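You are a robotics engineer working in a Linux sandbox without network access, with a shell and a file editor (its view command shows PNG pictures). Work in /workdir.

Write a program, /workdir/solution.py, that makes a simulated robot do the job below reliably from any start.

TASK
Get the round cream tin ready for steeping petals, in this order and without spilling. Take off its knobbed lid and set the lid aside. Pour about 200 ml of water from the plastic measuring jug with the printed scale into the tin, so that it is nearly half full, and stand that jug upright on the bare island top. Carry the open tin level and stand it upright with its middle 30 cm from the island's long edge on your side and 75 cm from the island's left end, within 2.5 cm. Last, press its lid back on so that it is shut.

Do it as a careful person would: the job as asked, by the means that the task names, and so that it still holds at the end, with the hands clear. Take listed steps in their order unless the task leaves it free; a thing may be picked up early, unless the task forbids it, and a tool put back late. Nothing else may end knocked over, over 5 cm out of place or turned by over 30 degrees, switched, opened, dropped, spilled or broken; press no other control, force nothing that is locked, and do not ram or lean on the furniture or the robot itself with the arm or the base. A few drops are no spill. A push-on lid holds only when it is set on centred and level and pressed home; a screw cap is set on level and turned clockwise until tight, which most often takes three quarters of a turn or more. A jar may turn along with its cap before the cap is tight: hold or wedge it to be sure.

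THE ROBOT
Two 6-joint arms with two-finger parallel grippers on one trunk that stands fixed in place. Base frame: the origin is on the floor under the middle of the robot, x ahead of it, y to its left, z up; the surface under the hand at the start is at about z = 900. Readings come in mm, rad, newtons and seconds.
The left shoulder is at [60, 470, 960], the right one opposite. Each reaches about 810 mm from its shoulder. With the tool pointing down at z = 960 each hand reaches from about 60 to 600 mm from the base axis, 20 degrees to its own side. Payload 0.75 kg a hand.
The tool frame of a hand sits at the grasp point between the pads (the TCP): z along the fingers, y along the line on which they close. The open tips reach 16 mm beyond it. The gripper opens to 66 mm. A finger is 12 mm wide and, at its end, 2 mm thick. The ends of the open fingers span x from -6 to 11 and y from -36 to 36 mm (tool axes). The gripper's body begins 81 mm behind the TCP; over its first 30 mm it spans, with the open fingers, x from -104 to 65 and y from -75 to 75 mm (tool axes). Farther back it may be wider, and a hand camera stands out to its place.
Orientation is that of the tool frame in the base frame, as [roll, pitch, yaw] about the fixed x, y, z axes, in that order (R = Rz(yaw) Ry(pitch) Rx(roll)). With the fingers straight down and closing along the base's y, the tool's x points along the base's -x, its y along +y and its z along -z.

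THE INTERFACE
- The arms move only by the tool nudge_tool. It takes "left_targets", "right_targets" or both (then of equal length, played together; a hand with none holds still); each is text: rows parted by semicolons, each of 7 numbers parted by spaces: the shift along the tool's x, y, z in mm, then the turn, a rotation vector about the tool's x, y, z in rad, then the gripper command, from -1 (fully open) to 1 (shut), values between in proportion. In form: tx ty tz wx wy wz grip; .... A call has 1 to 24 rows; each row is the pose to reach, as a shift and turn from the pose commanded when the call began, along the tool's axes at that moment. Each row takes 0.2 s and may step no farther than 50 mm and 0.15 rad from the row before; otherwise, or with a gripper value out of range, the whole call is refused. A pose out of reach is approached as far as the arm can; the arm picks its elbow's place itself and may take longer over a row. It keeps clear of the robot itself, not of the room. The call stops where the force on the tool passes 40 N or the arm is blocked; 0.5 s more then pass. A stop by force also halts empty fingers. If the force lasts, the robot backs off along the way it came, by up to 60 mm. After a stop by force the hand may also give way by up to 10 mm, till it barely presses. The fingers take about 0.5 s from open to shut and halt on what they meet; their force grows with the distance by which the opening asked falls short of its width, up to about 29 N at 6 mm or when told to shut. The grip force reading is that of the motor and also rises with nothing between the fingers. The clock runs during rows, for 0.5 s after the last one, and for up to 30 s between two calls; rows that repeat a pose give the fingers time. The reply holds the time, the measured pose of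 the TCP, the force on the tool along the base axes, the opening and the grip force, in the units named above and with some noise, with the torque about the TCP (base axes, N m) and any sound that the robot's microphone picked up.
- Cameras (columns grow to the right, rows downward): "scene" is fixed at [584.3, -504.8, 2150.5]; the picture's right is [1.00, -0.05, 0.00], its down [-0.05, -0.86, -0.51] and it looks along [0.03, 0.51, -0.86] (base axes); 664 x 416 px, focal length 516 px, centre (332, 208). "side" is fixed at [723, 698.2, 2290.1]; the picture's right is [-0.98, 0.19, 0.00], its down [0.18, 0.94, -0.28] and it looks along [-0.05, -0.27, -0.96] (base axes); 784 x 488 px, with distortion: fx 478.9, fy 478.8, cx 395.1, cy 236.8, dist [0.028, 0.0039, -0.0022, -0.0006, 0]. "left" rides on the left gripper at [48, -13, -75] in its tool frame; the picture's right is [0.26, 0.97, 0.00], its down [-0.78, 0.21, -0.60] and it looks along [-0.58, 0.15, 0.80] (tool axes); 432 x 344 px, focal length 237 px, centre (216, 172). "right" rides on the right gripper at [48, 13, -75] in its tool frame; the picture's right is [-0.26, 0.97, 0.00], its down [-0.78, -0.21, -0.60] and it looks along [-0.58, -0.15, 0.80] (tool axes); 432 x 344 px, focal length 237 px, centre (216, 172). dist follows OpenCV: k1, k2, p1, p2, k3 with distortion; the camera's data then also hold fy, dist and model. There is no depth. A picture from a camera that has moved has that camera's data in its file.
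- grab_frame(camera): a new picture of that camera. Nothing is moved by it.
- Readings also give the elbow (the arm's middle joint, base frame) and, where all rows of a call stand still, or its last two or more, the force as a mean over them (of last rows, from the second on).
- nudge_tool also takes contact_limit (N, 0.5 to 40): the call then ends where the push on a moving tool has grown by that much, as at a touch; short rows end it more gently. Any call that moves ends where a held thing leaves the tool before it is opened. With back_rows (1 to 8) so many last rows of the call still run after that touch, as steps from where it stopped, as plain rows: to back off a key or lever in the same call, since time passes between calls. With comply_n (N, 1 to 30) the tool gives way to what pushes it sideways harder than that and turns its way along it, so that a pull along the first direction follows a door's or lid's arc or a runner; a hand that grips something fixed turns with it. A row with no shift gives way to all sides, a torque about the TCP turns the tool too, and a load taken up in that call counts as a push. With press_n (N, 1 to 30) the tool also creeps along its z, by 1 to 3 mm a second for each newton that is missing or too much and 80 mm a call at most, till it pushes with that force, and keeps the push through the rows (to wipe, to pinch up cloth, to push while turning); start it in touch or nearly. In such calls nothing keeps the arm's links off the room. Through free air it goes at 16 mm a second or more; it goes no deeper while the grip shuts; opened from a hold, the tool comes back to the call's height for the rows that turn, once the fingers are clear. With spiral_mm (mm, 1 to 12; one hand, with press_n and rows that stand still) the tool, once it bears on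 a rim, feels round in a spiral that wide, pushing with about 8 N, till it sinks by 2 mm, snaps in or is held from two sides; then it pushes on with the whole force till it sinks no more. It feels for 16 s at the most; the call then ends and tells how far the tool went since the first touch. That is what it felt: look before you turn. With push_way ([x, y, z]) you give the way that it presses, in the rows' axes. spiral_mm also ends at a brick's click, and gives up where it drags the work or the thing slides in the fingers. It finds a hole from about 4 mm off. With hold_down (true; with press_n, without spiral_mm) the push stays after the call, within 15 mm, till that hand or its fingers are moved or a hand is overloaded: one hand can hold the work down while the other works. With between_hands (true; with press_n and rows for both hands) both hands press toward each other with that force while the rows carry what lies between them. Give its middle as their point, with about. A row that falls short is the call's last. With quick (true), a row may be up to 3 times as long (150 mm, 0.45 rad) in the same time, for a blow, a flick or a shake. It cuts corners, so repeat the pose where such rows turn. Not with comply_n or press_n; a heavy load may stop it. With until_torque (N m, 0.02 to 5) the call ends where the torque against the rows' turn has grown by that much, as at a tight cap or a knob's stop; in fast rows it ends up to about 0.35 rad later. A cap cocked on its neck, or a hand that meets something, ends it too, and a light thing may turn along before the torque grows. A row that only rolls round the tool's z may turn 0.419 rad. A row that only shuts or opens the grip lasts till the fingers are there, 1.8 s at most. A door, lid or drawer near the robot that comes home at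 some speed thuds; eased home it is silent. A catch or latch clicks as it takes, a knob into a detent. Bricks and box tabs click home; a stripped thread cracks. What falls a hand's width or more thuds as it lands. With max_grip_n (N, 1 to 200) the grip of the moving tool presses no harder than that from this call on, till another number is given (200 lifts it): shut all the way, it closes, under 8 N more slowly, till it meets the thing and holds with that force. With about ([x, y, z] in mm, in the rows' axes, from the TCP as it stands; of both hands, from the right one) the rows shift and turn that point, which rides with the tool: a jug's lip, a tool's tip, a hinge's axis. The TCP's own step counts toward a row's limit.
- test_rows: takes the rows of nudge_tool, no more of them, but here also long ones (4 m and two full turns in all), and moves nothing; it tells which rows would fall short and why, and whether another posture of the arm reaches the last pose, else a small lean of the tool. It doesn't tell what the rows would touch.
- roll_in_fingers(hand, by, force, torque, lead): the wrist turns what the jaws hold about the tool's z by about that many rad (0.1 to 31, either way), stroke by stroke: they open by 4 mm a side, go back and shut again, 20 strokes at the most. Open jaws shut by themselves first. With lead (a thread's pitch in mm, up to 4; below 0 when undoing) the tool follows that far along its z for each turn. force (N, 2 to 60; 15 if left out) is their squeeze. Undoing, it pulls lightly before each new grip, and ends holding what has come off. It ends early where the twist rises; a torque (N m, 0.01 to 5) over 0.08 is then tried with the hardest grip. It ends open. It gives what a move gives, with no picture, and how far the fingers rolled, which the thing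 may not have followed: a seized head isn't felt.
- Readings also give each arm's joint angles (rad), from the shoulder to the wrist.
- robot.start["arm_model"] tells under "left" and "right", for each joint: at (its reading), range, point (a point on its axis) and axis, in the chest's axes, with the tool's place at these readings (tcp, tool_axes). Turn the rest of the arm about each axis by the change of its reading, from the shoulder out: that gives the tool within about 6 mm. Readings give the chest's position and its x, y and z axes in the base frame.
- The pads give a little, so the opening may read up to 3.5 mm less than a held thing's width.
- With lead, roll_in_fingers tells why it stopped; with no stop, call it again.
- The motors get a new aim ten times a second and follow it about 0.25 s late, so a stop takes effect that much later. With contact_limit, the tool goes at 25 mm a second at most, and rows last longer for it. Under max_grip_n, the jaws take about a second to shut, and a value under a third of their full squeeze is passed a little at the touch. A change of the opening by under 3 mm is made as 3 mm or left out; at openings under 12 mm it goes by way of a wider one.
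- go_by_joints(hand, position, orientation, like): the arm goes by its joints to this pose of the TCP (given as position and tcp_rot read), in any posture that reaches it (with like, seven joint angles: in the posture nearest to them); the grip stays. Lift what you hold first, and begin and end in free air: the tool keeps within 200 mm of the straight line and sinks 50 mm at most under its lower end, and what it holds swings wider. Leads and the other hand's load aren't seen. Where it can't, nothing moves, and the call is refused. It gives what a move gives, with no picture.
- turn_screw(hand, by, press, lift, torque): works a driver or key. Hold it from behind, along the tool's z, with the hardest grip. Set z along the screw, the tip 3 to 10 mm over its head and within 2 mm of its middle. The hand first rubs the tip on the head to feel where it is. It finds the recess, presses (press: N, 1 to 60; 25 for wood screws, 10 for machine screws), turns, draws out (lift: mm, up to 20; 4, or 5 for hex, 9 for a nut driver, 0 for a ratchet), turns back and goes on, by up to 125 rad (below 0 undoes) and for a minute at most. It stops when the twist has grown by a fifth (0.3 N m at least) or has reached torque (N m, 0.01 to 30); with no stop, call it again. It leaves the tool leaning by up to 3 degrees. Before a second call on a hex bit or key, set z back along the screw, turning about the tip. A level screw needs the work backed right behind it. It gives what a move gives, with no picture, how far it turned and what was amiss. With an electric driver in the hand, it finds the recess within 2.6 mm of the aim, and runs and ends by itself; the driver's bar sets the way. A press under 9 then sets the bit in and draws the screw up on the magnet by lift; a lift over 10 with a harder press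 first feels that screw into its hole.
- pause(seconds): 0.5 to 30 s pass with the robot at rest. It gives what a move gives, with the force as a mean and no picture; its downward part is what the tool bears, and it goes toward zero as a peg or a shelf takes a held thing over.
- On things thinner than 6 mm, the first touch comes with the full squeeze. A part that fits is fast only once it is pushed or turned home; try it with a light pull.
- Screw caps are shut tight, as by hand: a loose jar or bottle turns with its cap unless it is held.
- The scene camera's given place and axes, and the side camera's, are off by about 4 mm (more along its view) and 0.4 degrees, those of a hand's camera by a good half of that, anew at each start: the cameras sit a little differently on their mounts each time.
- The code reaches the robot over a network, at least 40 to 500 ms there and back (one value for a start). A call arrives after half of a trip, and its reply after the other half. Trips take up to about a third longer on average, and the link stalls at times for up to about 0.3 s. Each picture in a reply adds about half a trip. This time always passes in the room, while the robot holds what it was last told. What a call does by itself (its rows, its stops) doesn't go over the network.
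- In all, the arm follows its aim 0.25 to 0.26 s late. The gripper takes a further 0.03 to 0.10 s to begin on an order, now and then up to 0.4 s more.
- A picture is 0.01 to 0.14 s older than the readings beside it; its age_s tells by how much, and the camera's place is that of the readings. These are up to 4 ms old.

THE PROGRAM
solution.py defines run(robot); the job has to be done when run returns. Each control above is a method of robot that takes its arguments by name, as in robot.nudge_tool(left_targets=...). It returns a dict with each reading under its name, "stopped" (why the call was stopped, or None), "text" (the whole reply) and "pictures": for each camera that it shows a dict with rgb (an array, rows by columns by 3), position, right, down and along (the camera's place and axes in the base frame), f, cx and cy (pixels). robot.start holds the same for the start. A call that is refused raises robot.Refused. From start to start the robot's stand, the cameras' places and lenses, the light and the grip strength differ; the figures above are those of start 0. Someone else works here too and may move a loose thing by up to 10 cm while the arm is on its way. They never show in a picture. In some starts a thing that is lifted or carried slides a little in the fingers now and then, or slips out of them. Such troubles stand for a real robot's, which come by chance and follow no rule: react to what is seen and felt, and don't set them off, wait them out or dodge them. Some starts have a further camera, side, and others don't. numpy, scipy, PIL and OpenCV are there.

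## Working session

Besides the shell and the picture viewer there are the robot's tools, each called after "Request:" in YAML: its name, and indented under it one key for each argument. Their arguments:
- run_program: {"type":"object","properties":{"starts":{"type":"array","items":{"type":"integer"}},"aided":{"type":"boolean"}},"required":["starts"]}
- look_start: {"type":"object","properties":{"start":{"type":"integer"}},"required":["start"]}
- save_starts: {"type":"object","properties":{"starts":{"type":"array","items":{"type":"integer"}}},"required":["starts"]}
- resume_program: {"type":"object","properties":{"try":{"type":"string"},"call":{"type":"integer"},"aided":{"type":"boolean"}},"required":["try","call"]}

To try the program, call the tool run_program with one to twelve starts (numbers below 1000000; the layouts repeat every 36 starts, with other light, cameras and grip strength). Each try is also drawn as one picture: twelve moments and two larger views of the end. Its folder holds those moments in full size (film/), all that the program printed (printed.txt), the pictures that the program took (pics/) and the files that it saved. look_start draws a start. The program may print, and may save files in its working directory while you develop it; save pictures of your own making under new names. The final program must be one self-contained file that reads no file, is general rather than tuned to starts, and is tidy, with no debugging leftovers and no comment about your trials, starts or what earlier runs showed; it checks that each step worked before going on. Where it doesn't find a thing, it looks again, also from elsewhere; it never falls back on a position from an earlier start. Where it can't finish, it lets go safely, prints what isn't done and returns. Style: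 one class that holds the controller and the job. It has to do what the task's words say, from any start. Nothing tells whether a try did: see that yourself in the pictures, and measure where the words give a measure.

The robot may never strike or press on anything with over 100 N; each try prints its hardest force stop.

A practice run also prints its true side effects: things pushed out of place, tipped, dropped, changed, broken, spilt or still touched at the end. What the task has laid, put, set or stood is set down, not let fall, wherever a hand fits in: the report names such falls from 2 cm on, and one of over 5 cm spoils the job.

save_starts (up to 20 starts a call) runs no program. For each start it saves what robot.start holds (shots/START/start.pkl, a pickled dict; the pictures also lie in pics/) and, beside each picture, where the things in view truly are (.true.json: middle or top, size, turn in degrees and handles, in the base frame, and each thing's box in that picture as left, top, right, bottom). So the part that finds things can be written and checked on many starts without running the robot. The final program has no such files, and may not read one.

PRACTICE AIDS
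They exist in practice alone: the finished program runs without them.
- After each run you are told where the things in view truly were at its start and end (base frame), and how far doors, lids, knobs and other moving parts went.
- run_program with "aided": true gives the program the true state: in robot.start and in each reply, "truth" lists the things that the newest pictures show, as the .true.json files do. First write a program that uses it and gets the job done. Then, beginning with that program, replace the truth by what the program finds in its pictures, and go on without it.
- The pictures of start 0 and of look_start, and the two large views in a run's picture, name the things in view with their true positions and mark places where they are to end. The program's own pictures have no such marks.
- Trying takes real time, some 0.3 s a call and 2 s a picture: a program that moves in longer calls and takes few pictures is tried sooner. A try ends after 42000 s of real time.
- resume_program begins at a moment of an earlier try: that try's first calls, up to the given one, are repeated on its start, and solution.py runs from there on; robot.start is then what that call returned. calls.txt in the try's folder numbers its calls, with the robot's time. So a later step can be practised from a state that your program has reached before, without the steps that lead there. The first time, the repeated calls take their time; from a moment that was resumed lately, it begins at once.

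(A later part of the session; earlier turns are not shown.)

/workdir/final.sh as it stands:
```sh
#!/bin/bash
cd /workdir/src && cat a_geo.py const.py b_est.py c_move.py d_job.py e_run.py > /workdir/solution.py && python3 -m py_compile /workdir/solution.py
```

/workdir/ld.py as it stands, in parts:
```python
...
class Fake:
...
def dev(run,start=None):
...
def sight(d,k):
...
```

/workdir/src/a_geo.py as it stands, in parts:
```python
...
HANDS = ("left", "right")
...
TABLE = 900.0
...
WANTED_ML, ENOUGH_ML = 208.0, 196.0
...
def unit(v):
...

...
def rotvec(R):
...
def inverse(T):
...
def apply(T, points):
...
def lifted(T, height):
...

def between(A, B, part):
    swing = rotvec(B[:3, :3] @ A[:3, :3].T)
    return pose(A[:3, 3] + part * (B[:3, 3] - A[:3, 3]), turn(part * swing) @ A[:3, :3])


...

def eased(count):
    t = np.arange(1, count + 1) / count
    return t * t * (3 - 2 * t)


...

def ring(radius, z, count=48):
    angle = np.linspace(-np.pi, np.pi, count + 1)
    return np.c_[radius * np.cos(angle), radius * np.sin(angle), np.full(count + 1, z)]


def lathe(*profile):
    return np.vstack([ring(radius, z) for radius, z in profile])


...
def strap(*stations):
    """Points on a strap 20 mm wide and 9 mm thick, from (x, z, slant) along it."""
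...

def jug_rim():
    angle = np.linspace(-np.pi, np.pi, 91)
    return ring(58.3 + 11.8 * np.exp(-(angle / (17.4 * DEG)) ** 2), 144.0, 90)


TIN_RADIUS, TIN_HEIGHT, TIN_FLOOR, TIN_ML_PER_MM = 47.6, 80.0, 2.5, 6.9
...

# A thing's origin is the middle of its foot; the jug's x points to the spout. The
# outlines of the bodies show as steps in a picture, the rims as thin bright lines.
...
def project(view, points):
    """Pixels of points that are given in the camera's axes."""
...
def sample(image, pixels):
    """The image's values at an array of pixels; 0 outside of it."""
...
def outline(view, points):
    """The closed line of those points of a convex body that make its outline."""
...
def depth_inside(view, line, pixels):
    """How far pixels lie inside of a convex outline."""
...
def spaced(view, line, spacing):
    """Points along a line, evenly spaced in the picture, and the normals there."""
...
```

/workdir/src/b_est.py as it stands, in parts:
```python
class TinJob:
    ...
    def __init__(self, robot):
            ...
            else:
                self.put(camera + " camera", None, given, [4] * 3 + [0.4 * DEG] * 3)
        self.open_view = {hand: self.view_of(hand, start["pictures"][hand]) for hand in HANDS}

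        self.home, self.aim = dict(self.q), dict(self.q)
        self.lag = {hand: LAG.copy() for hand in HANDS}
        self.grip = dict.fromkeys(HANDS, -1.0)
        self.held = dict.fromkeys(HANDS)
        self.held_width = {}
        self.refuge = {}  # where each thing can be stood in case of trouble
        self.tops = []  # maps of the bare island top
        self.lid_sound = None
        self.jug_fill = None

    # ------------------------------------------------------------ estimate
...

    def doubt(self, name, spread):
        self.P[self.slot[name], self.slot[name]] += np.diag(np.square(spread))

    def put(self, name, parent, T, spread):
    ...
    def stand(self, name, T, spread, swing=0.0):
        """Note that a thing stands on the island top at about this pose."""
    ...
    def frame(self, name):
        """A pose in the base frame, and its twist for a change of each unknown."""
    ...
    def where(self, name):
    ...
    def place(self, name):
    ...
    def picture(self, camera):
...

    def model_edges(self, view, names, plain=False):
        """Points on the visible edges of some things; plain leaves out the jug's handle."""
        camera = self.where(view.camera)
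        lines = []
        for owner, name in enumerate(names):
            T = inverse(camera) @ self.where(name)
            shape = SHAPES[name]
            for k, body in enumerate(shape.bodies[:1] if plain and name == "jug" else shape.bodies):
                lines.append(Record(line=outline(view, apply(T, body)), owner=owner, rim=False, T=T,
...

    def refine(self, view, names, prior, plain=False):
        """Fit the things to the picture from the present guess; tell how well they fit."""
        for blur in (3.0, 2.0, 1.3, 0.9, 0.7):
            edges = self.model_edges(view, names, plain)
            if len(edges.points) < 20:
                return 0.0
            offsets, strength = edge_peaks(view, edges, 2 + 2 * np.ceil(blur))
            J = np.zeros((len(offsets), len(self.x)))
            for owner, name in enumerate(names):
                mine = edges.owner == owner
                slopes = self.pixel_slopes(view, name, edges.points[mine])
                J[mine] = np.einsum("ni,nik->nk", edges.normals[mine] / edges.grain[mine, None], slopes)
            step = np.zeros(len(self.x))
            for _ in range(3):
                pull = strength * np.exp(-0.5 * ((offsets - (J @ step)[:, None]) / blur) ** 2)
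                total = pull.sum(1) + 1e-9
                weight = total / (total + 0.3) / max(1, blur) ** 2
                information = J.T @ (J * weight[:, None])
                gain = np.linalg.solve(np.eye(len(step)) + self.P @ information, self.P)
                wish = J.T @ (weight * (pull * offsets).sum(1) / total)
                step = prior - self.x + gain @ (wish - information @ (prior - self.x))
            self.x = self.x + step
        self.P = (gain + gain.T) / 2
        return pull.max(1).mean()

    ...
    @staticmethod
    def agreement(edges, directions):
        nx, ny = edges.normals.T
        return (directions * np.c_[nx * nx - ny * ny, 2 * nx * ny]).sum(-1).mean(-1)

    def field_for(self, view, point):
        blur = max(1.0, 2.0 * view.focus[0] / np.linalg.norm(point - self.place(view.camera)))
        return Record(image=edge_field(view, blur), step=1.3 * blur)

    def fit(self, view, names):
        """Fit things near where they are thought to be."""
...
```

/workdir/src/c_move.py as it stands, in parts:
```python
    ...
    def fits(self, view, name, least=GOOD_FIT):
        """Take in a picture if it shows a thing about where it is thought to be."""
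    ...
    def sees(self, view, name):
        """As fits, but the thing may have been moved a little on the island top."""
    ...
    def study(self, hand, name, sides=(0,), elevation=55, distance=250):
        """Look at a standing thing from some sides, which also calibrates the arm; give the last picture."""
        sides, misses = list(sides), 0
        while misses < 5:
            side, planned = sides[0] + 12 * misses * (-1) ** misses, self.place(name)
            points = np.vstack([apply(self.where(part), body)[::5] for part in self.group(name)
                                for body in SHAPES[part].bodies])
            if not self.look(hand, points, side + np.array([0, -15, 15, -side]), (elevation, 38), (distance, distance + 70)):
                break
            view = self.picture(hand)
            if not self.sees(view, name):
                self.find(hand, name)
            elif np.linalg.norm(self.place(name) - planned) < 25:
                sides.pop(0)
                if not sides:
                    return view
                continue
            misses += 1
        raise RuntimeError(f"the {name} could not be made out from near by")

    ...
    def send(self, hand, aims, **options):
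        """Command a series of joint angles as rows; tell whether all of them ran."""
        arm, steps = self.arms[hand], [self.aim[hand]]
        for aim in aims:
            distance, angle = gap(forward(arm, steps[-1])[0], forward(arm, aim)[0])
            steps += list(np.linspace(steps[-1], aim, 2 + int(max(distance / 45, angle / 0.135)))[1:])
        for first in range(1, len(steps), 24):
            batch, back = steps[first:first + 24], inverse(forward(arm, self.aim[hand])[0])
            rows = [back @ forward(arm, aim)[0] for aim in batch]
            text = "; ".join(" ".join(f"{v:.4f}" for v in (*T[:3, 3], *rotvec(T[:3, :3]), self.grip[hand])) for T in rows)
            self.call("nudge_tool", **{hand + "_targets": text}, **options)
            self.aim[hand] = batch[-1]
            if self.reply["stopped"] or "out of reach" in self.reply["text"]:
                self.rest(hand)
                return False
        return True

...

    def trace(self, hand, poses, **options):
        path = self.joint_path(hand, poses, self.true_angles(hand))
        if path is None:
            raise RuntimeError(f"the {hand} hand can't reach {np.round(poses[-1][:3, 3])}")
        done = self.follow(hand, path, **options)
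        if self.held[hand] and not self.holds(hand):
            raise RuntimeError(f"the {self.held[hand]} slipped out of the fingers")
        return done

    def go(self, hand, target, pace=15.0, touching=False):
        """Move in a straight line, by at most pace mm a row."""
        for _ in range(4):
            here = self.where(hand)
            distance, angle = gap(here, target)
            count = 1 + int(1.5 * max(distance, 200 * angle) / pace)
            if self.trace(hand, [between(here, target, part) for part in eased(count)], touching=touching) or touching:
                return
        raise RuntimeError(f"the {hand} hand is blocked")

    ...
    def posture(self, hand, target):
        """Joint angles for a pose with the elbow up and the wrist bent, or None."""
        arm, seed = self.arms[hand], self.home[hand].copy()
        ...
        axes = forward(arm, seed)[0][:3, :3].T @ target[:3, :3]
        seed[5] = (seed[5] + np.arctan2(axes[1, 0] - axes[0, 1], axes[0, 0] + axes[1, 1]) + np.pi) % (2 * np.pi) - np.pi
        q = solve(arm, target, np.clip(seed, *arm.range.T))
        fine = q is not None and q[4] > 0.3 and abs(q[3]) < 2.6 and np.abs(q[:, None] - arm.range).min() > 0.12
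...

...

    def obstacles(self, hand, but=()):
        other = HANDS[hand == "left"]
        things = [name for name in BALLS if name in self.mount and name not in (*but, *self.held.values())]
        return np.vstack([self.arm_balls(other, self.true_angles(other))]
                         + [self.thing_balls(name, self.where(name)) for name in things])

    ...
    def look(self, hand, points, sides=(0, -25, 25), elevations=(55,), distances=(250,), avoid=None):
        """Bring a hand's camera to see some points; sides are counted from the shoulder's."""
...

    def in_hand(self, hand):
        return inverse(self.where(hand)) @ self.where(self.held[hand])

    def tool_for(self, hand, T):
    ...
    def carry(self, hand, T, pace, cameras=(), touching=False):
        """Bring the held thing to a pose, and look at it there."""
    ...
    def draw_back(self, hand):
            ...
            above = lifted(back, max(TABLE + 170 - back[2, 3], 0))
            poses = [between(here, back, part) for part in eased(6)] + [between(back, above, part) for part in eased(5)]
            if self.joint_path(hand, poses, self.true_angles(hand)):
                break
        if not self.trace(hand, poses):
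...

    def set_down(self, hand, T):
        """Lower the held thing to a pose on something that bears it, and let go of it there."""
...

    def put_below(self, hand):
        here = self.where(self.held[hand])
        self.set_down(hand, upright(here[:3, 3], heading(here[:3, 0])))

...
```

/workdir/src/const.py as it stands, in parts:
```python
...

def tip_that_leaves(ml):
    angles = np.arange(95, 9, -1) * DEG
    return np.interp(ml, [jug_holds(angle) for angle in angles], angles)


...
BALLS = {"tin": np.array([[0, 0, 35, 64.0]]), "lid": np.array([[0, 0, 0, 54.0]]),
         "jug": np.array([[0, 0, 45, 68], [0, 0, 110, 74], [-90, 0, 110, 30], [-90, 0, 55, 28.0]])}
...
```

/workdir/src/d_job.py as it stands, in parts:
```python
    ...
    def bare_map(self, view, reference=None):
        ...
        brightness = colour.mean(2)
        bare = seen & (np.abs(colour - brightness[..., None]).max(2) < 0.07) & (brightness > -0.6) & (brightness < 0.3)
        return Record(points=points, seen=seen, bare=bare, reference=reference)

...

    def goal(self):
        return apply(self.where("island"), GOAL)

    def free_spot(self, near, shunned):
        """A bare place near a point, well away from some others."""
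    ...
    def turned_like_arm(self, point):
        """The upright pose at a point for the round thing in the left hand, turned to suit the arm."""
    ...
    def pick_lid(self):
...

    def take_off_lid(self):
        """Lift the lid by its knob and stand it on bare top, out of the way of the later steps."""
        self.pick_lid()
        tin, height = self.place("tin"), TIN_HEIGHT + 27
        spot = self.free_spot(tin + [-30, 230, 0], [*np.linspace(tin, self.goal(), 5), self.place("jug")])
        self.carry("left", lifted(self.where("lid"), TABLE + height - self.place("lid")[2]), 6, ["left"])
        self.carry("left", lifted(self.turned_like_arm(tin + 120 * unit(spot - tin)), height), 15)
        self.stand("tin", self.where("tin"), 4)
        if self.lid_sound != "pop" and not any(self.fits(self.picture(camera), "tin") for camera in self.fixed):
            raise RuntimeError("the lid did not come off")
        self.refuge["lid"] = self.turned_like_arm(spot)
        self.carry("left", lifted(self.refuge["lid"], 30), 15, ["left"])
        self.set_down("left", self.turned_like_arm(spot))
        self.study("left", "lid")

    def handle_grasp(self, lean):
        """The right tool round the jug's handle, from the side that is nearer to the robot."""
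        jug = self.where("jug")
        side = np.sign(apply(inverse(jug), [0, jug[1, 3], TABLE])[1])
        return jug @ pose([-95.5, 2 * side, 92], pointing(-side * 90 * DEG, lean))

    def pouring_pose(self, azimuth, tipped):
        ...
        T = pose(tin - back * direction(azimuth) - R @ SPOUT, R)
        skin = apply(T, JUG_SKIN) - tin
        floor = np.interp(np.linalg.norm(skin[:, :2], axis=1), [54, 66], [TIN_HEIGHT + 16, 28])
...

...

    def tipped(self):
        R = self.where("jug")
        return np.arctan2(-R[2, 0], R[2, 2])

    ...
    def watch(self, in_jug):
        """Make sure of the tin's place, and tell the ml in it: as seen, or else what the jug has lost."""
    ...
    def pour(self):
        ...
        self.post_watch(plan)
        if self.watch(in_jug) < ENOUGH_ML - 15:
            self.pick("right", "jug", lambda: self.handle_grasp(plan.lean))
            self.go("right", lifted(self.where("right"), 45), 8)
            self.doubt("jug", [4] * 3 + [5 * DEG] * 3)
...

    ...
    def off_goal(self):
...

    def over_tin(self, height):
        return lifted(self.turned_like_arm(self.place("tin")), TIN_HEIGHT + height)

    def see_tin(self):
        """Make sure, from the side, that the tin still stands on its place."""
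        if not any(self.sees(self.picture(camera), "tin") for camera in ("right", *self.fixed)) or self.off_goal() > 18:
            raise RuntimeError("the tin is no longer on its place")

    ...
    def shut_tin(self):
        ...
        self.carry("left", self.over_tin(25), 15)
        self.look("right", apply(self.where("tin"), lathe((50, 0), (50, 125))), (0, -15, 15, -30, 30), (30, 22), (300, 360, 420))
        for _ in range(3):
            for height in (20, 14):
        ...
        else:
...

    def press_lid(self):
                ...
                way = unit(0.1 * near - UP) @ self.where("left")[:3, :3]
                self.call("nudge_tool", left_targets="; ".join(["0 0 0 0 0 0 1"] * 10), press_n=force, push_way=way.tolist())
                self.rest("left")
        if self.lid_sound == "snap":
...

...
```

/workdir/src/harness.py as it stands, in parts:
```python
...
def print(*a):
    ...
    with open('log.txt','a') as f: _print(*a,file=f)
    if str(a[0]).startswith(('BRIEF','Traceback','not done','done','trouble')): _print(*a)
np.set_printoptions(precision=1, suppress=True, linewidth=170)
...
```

```bash
cd /workdir && cp -r src src_021 && python3 - <<'E'
def edit(p,pairs):
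    s=open(p).read()
    for a,b in pairs:
        if isinstance(a,tuple):
            i=s.index(a[0]); k=s.index(a[1],i); s=s[:i]+b+s[k:]
        else:
            assert s.count(a)==1,(p,a,s.count(a)); s=s.replace(a,b)
    open(p,'w').write(s)

edit('src/b_est.py',[
(('    def model_edges','    def refine'),'''    def model_lines(self, view, names, plain):
        """The outlines, rims and table edges of some things, in the camera's axes."""
        back, lines = inverse(self.where(view.camera)), []
        for owner, name in enumerate(names):
            T, shape = back @ self.where(name), SHAPES[name]
            bodies = shape.bodies[:1] if plain and name == "jug" else shape.bodies
            parts = [("body", outline(view, apply(T, body))) for body in bodies]
            parts += [("rim", apply(T, rim)) for rim in shape.rims]
            parts += [("edge", apply(T, edge)) for edge in shape.edges]
            lines += [Record(line=line, kind=kind, owner=owner, T=T, in_front=kind == "edge" or (name, k) == ("lid", 1),
                             top=shape.rims[0][0, 2] - 4.5 if shape.rims and not k else np.inf)
                      for k, (kind, line) in enumerate(parts) if len(line)]
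        return lines

    def model_edges(self, view, names, plain=False):
        """Points on the visible edges of some things; plain leaves out the jug's handle."""
        lines, found = self.model_lines(view, names, plain), [np.zeros((1, 9))]
        for item in lines:
            scale = view.focus[0] / max(np.linalg.norm(item.line.mean(0)), 60)
            points, normals = spaced(view, item.line, max(2.0, 4 * scale))
            pixels = project(view, points)
            keep = apply(inverse(item.T), points)[:, 2] < item.top
            for other in lines:
                own_rim = item.kind == "rim" and other.owner == item.owner
                if other.kind == "body" and other is not item and not own_rim and not item.in_front:
                    keep &= depth_inside(view, other.line, pixels) < -0.5
            labels = np.tile([item.owner, item.kind == "rim"], (len(points), 1))
            found.append(np.c_[points, pixels, normals, labels][keep])
        whole, camera = np.vstack(found), self.where(view.camera)
        table = whole[sample(view.free, whole[None, :, 3:5])[0] > 0.99]
        return Record(local=table[:, :3], points=apply(camera, table[:, :3]), pixels=table[:, 3:5],
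                      normals=table[:, 5:7], owner=table[:, 7].astype(int), rim=table[:, 8] > 0, camera=camera,
                      grain=np.maximum(1, view.focus[0] / table[:, 2] / 1.3), shown=len(table) / len(whole))

    def pixel_slopes(self, view, name, points):
        """How the pixels of a thing's points change with the unknowns."""
        camera, twists = self.frame(view.camera)
        twists = self.frame(name)[1] - twists
        local = apply(inverse(camera), points)
        moved = np.stack([project(view, local + 0.1 * axis) for axis in camera[:3, :3]], -1)
        slope = (moved - project(view, local)[..., None]) / 0.1
        return np.concatenate([slope, np.cross(points[:, None], slope)], -1) @ twists

'''),
('''    def doubt(self, name, spread):
''','''    def doubt(self, name, spread):
        """Add to the uncertainty of an estimate."""
'''),
('''    def agreement(edges, directions):
''','''    def agreement(edges, directions):
        """How well the picture's edge directions go with those of the model."""
'''),
('''    def field_for(self, view, point):
''','''    def field_for(self, view, point):
        """The picture's edge field, blurred to suit a thing at this point."""
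'''),
('''        self.held_width = {}
''','''        self.held_width = {}
'''),
('''        self.lid_sound = None
        self.jug_fill = None
''','''        self.lid_sound = None  # the last that was heard of the lid: pop or snap
        self.jug_fill = None  # the ml in the jug before any pouring
'''),
])

edit('src/a_geo.py',[
(('# A thing\'s origin','JUG_SKIN'),'''# A thing's origin is the middle of its foot, the island's is its near left corner; the jug's x points
# to the spout. Outlines of bodies and table edges show as steps in a picture, rims as thin bright lines.
SHAPES = {
    "tin": shape([lathe((46.8, 0.3), (48, 2.5), (48, TIN_HEIGHT))], rims=[ring(TIN_RADIUS, TIN_HEIGHT)]),
    "lid": shape([lathe((50.4, 0.5), (49.8, 15.3), (46, 19.3), (38, 21.5), (10, 23)),
                  lathe((9.5, 34.3), (10.7, 36), (10.7, 38), (9.4, 41), (4, 43.2))]),
    "jug": shape([lathe((48.9, 0.3), (50, 3), (59.3, 143)),
                  strap((-60, 133.3, 90), (-80, 133.5, 105), (-92.4, 128, 140)),
                  strap((-92.4, 128, 140), (-96.6, 116, 180), (-93, 35, 180))], rims=[jug_rim()]),
    "island": shape(edges=[np.outer(np.arange(10, 450, 20), [1, 0, 0]), np.outer(np.arange(10, 1100, 20), [0, -1, 0])]),
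}
'''),
('''def ring(radius, z, count=48):''','''def make_shape(bodies=(), rims=(), edges=()):
    return Record(bodies=bodies, rims=rims, edges=edges)


def ring(radius, z, count=48):'''),
('''def lathe(*profile):
''','''def lathe(*profile):
    """Points on a round body, from (radius, z) along its side."""
'''),
('''def jug_rim():
''','''def jug_rim():
    """The jug's rim, drawn out to a spout."""
'''),
('''def between(A, B, part):
''','''def between(A, B, part):
    """The pose at a part of the way from A to B."""
'''),
('''def eased(count):
''','''def eased(count):
    """Parts of a way, for a move that starts and ends slowly."""
'''),
])
s=open('src/a_geo.py').read().replace('": shape(','": make_shape(')
s=s.replace('''make_shape([lathe((50.4, 0.5), (49.8, 15.3), (46, 19.3), (38, 21.5), (10, 23)),
                  lathe''','''make_shape([lathe((50.4, 0.5), (49.8, 15.3), (46, 19.3), (38, 21.5), (10, 23)),
                       lathe''').replace('''
                  strap(''','''
                       strap(''').replace('''[1, 0, 0]), np.outer(np.arange(10, 1100''','''[1, 0, 0]),
                                np.outer(np.arange(10, 1100''')
open('src/a_geo.py','w').write(s)

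edit('src/const.py',[
('''def tip_that_leaves(ml):
''','''def tip_that_leaves(ml):
    """The angle to which the jug has to be tipped to keep just this much."""
'''),
])

edit('src/c_move.py',[
('''            if not self.look(hand, points, side + np.array([0, -15, 15, -side]), (elevation, 38), (distance, distance + 70)):
''','''            if not self.look(hand, points, (side, side - 15, side + 15, 0), (elevation, 38), (distance, distance + 70)):
'''),
('''            text = "; ".join(" ".join(f"{v:.4f}" for v in (*T[:3, 3], *rotvec(T[:3, :3]), self.grip[hand])) for T in rows)
''','''            rows = [(*T[:3, 3], *rotvec(T[:3, :3]), self.grip[hand]) for T in rows]
            text = "; ".join(" ".join(f"{value:.4f}" for value in row) for row in rows)
'''),
('''            if self.trace(hand, [between(here, target, part) for part in eased(count)], touching=touching) or touching:
''','''            poses = [between(here, target, part) for part in eased(count)]
            if self.trace(hand, poses, touching=touching) or touching:
'''),
('''        seed[5] = (seed[5] + np.arctan2(axes[1, 0] - axes[0, 1], axes[0, 0] + axes[1, 1]) + np.pi) % (2 * np.pi) - np.pi
''','''        roll = np.arctan2(axes[1, 0] - axes[0, 1], axes[0, 0] + axes[1, 1])
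        seed[5] = (seed[5] + roll + np.pi) % (2 * np.pi) - np.pi
'''),
('''            poses = [between(here, back, part) for part in eased(6)] + [between(back, above, part) for part in eased(5)]
''','''            poses = [between(here, back, part) for part in eased(6)]
            poses += [between(back, above, part) for part in eased(5)]
'''),
('''    def trace(self, hand, poses, **options):
''','''    def trace(self, hand, poses, **options):
        """Move the tool through some poses and make sure of what it holds; tell whether it got to the last."""
'''),
('''    def obstacles(self, hand, but=()):
        other = HANDS[hand == "left"]
        things = [name for name in BALLS if name in self.mount and name not in (*but, *self.held.values())]
''','''    def obstacles(self, hand):
        """Balls that cover the other arm and the things that stand on the island."""
        other = HANDS[hand == "left"]
        things = [name for name in BALLS if name in self.mount and name not in self.held.values()]
'''),
('''    def in_hand(self, hand):
''','''    def in_hand(self, hand):
        """The held thing's pose in the tool's frame."""
'''),
('''    def put_below(self, hand):
''','''    def put_below(self, hand):
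        """Stand a held thing right below where it is."""
'''),
])

edit('src/d_job.py',[
('''        bare = seen & (np.abs(colour - brightness[..., None]).max(2) < 0.07) & (brightness > -0.6) & (brightness < 0.3)
''','''        tint = np.abs(colour - brightness[..., None]).max(2)
        bare = seen & (tint < 0.07) & (brightness > -0.6) & (brightness < 0.3)
'''),
(('    def take_off_lid','    def handle_grasp'),'''    def take_off_lid(self):
        """Lift the lid by its knob and stand it on bare top, out of the way of the later steps."""
        self.pick_lid()
        tin, height = self.place("tin"), TIN_HEIGHT + 27
        spot = self.free_spot(tin + [-30, 230, 0], [*np.linspace(tin, self.goal(), 5), self.place("jug")])
        if self.place("lid")[2] < TABLE + 30:
            self.carry("left", lifted(self.where("lid"), 30), 6, ["left"])
        else:
            self.carry("left", lifted(self.where("lid"), TABLE + height - self.place("lid")[2]), 6, ["left"])
            self.carry("left", lifted(self.turned_like_arm(tin + 120 * unit(spot - tin)), height), 15)
            self.stand("tin", self.where("tin"), 4)
            if self.lid_sound != "pop" and not any(self.fits(self.picture(camera), "tin") for camera in self.fixed):
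                raise RuntimeError("the lid did not come off")
        self.refuge["lid"] = self.turned_like_arm(spot)
        self.carry("left", lifted(self.refuge["lid"], 30), 15, ["left"])
        self.set_down("left", self.turned_like_arm(spot))
        self.study("left", "lid")

'''),
('''        if self.watch(in_jug) < ENOUGH_ML - 15:
            raise RuntimeError("there is too little water in the tin")
''','''        poured = self.watch(in_jug)
        print(f"the tin holds about {poured:.0f} ml")
        if poured < ENOUGH_ML - 15:
            raise RuntimeError("there is too little water in the tin")
'''),
('''        if not any(self.sees(self.picture(camera), "tin") for camera in ("right", *self.fixed)) or self.off_goal() > 18:
''','''        seen = any(self.sees(self.picture(camera), "tin") for camera in ("right", *self.fixed))
        if not seen or self.off_goal() > 18:
'''),
('''        self.look("right", apply(self.where("tin"), lathe((50, 0), (50, 125))), (0, -15, 15, -30, 30), (30, 22), (300, 360, 420))
''','''        both = apply(self.where("tin"), lathe((50, 0), (50, 125)))
        self.look("right", both, (0, -15, 15, -30, 30), (30, 22), (300, 360, 420))
'''),
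('''                self.call("nudge_tool", left_targets="; ".join(["0 0 0 0 0 0 1"] * 10), press_n=force, push_way=way.tolist())
''','''                still = "; ".join(["0 0 0 0 0 0 1"] * 10)
                self.call("nudge_tool", left_targets=still, press_n=force, push_way=way.tolist())
'''),
('''    def tipped(self):
''','''    def tipped(self):
        """The angle by which the jug leans toward its spout."""
'''),
('''    def over_tin(self, height):
''','''    def over_tin(self, height):
        """The held lid's pose at a height over the tin's rim."""
'''),
('''    def goal(self):
''','''    def goal(self):
        """The place where the tin is to stand."""
'''),
])
s=open('src/harness.py').read().replace("('BRIEF','Traceback','not done','done','trouble')","('BRIEF','Traceback','not done','done','trouble','the tin holds')"); open('src/harness.py','w').write(s)
E
./final.sh; awk 'length>120{print FILENAME":"FNR": "length}' solution.py
cat > t16.py <<'E'
import ld, pickle, numpy as np, types
from ld import *
old={}; exec(''.join(open('/workdir/src_021/'+f).read() for f in('a_geo.py','const.py','b_est.py','c_move.py','d_job.py')),old)
d=dev('021',11102); worst=0
for k,call,kind,cam,names,b in d['sights']:
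    j,v,n,tr=sight(d,k)
    if not all(x in j.mount for x in n): continue
    o=old['TinJob'](Fake(d['start'])); o.__dict__.update(pickle.loads(b))
    e1,e2=j.model_edges(v,n),o.model_edges(v,n)
    q1,q2=j.fit(v,n),o.fit(v,n); dd=np.abs(j.place(n[0])-o.place(n[0])).max()
    if len(e1.points)!=len(e2.points) or dd>1e-6: print(k,cam,n,len(e1.points),len(e2.points),round(q1,3),round(q2,3),round(dd,3))
print('checked',len(d['sights']))
E
python3 t16.py | tail -40
```

```text
24 right ['tin'] 122 122 0.956 0.956 0.001
26 right ['jug'] 186 186 0.794 0.794 0.0
28 left ['tin'] 124 124 0.958 0.958 0.0
32 right ['jug'] 206 206 0.105 0.095 0.03
33 right ['jug'] 206 206 0.105 0.095 0.03
44 right ['tin'] 124 125 0.135 0.138 0.024
45 right ['tin'] 124 125 0.135 0.138 0.024
46 right ['tin'] 122 122 0.948 0.948 0.002
49 right ['jug'] 174 173 0.797 0.798 0.003
53 left ['tin'] 85 85 0.162 0.165 0.054
56 left ['tin'] 119 119 0.109 0.112 0.048
57 left ['tin'] 119 119 0.109 0.112 0.048
58 left ['tin'] 118 118 0.953 0.95 0.017
59 left ['tin'] 84 84 0.968 0.967 0.0
61 side ['tin'] 39 39 0.941 0.941 0.008
82 right ['tin'] 126 127 0.769 0.769 0.014
checked 88
```

```bash
cd /workdir && ./final.sh && cp solution.py final_022.py && tail -22 solution.py && grep -c "open(\|pickle\|truth" solution.py
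```

```text
        self.check_grip("left", ["right"])
        return self.lid_is_home()

    def work(self):
        """Do the steps in their order; after a trouble, let go and begin that step anew."""
        steps = [(self.survey, "find the things"), (self.take_off_lid, "take off the lid"),
                 (self.pour, "pour the water"), (self.carry_tin, "carry the tin to its place"),
                 (self.shut_tin, "shut the tin")]
        failures = 0
        while steps and failures < 6:
            if self.attempt(steps[0][0]):
                steps, failures = steps[1:], 0
            else:
                failures += 1
                self.let_go()
        for hand in HANDS:
            self.attempt(self.park, hand)
        print("not done: " + ", ".join(what for _, what in steps) if steps else "done")


def run(robot):
    TinJob(robot).work()
0
```

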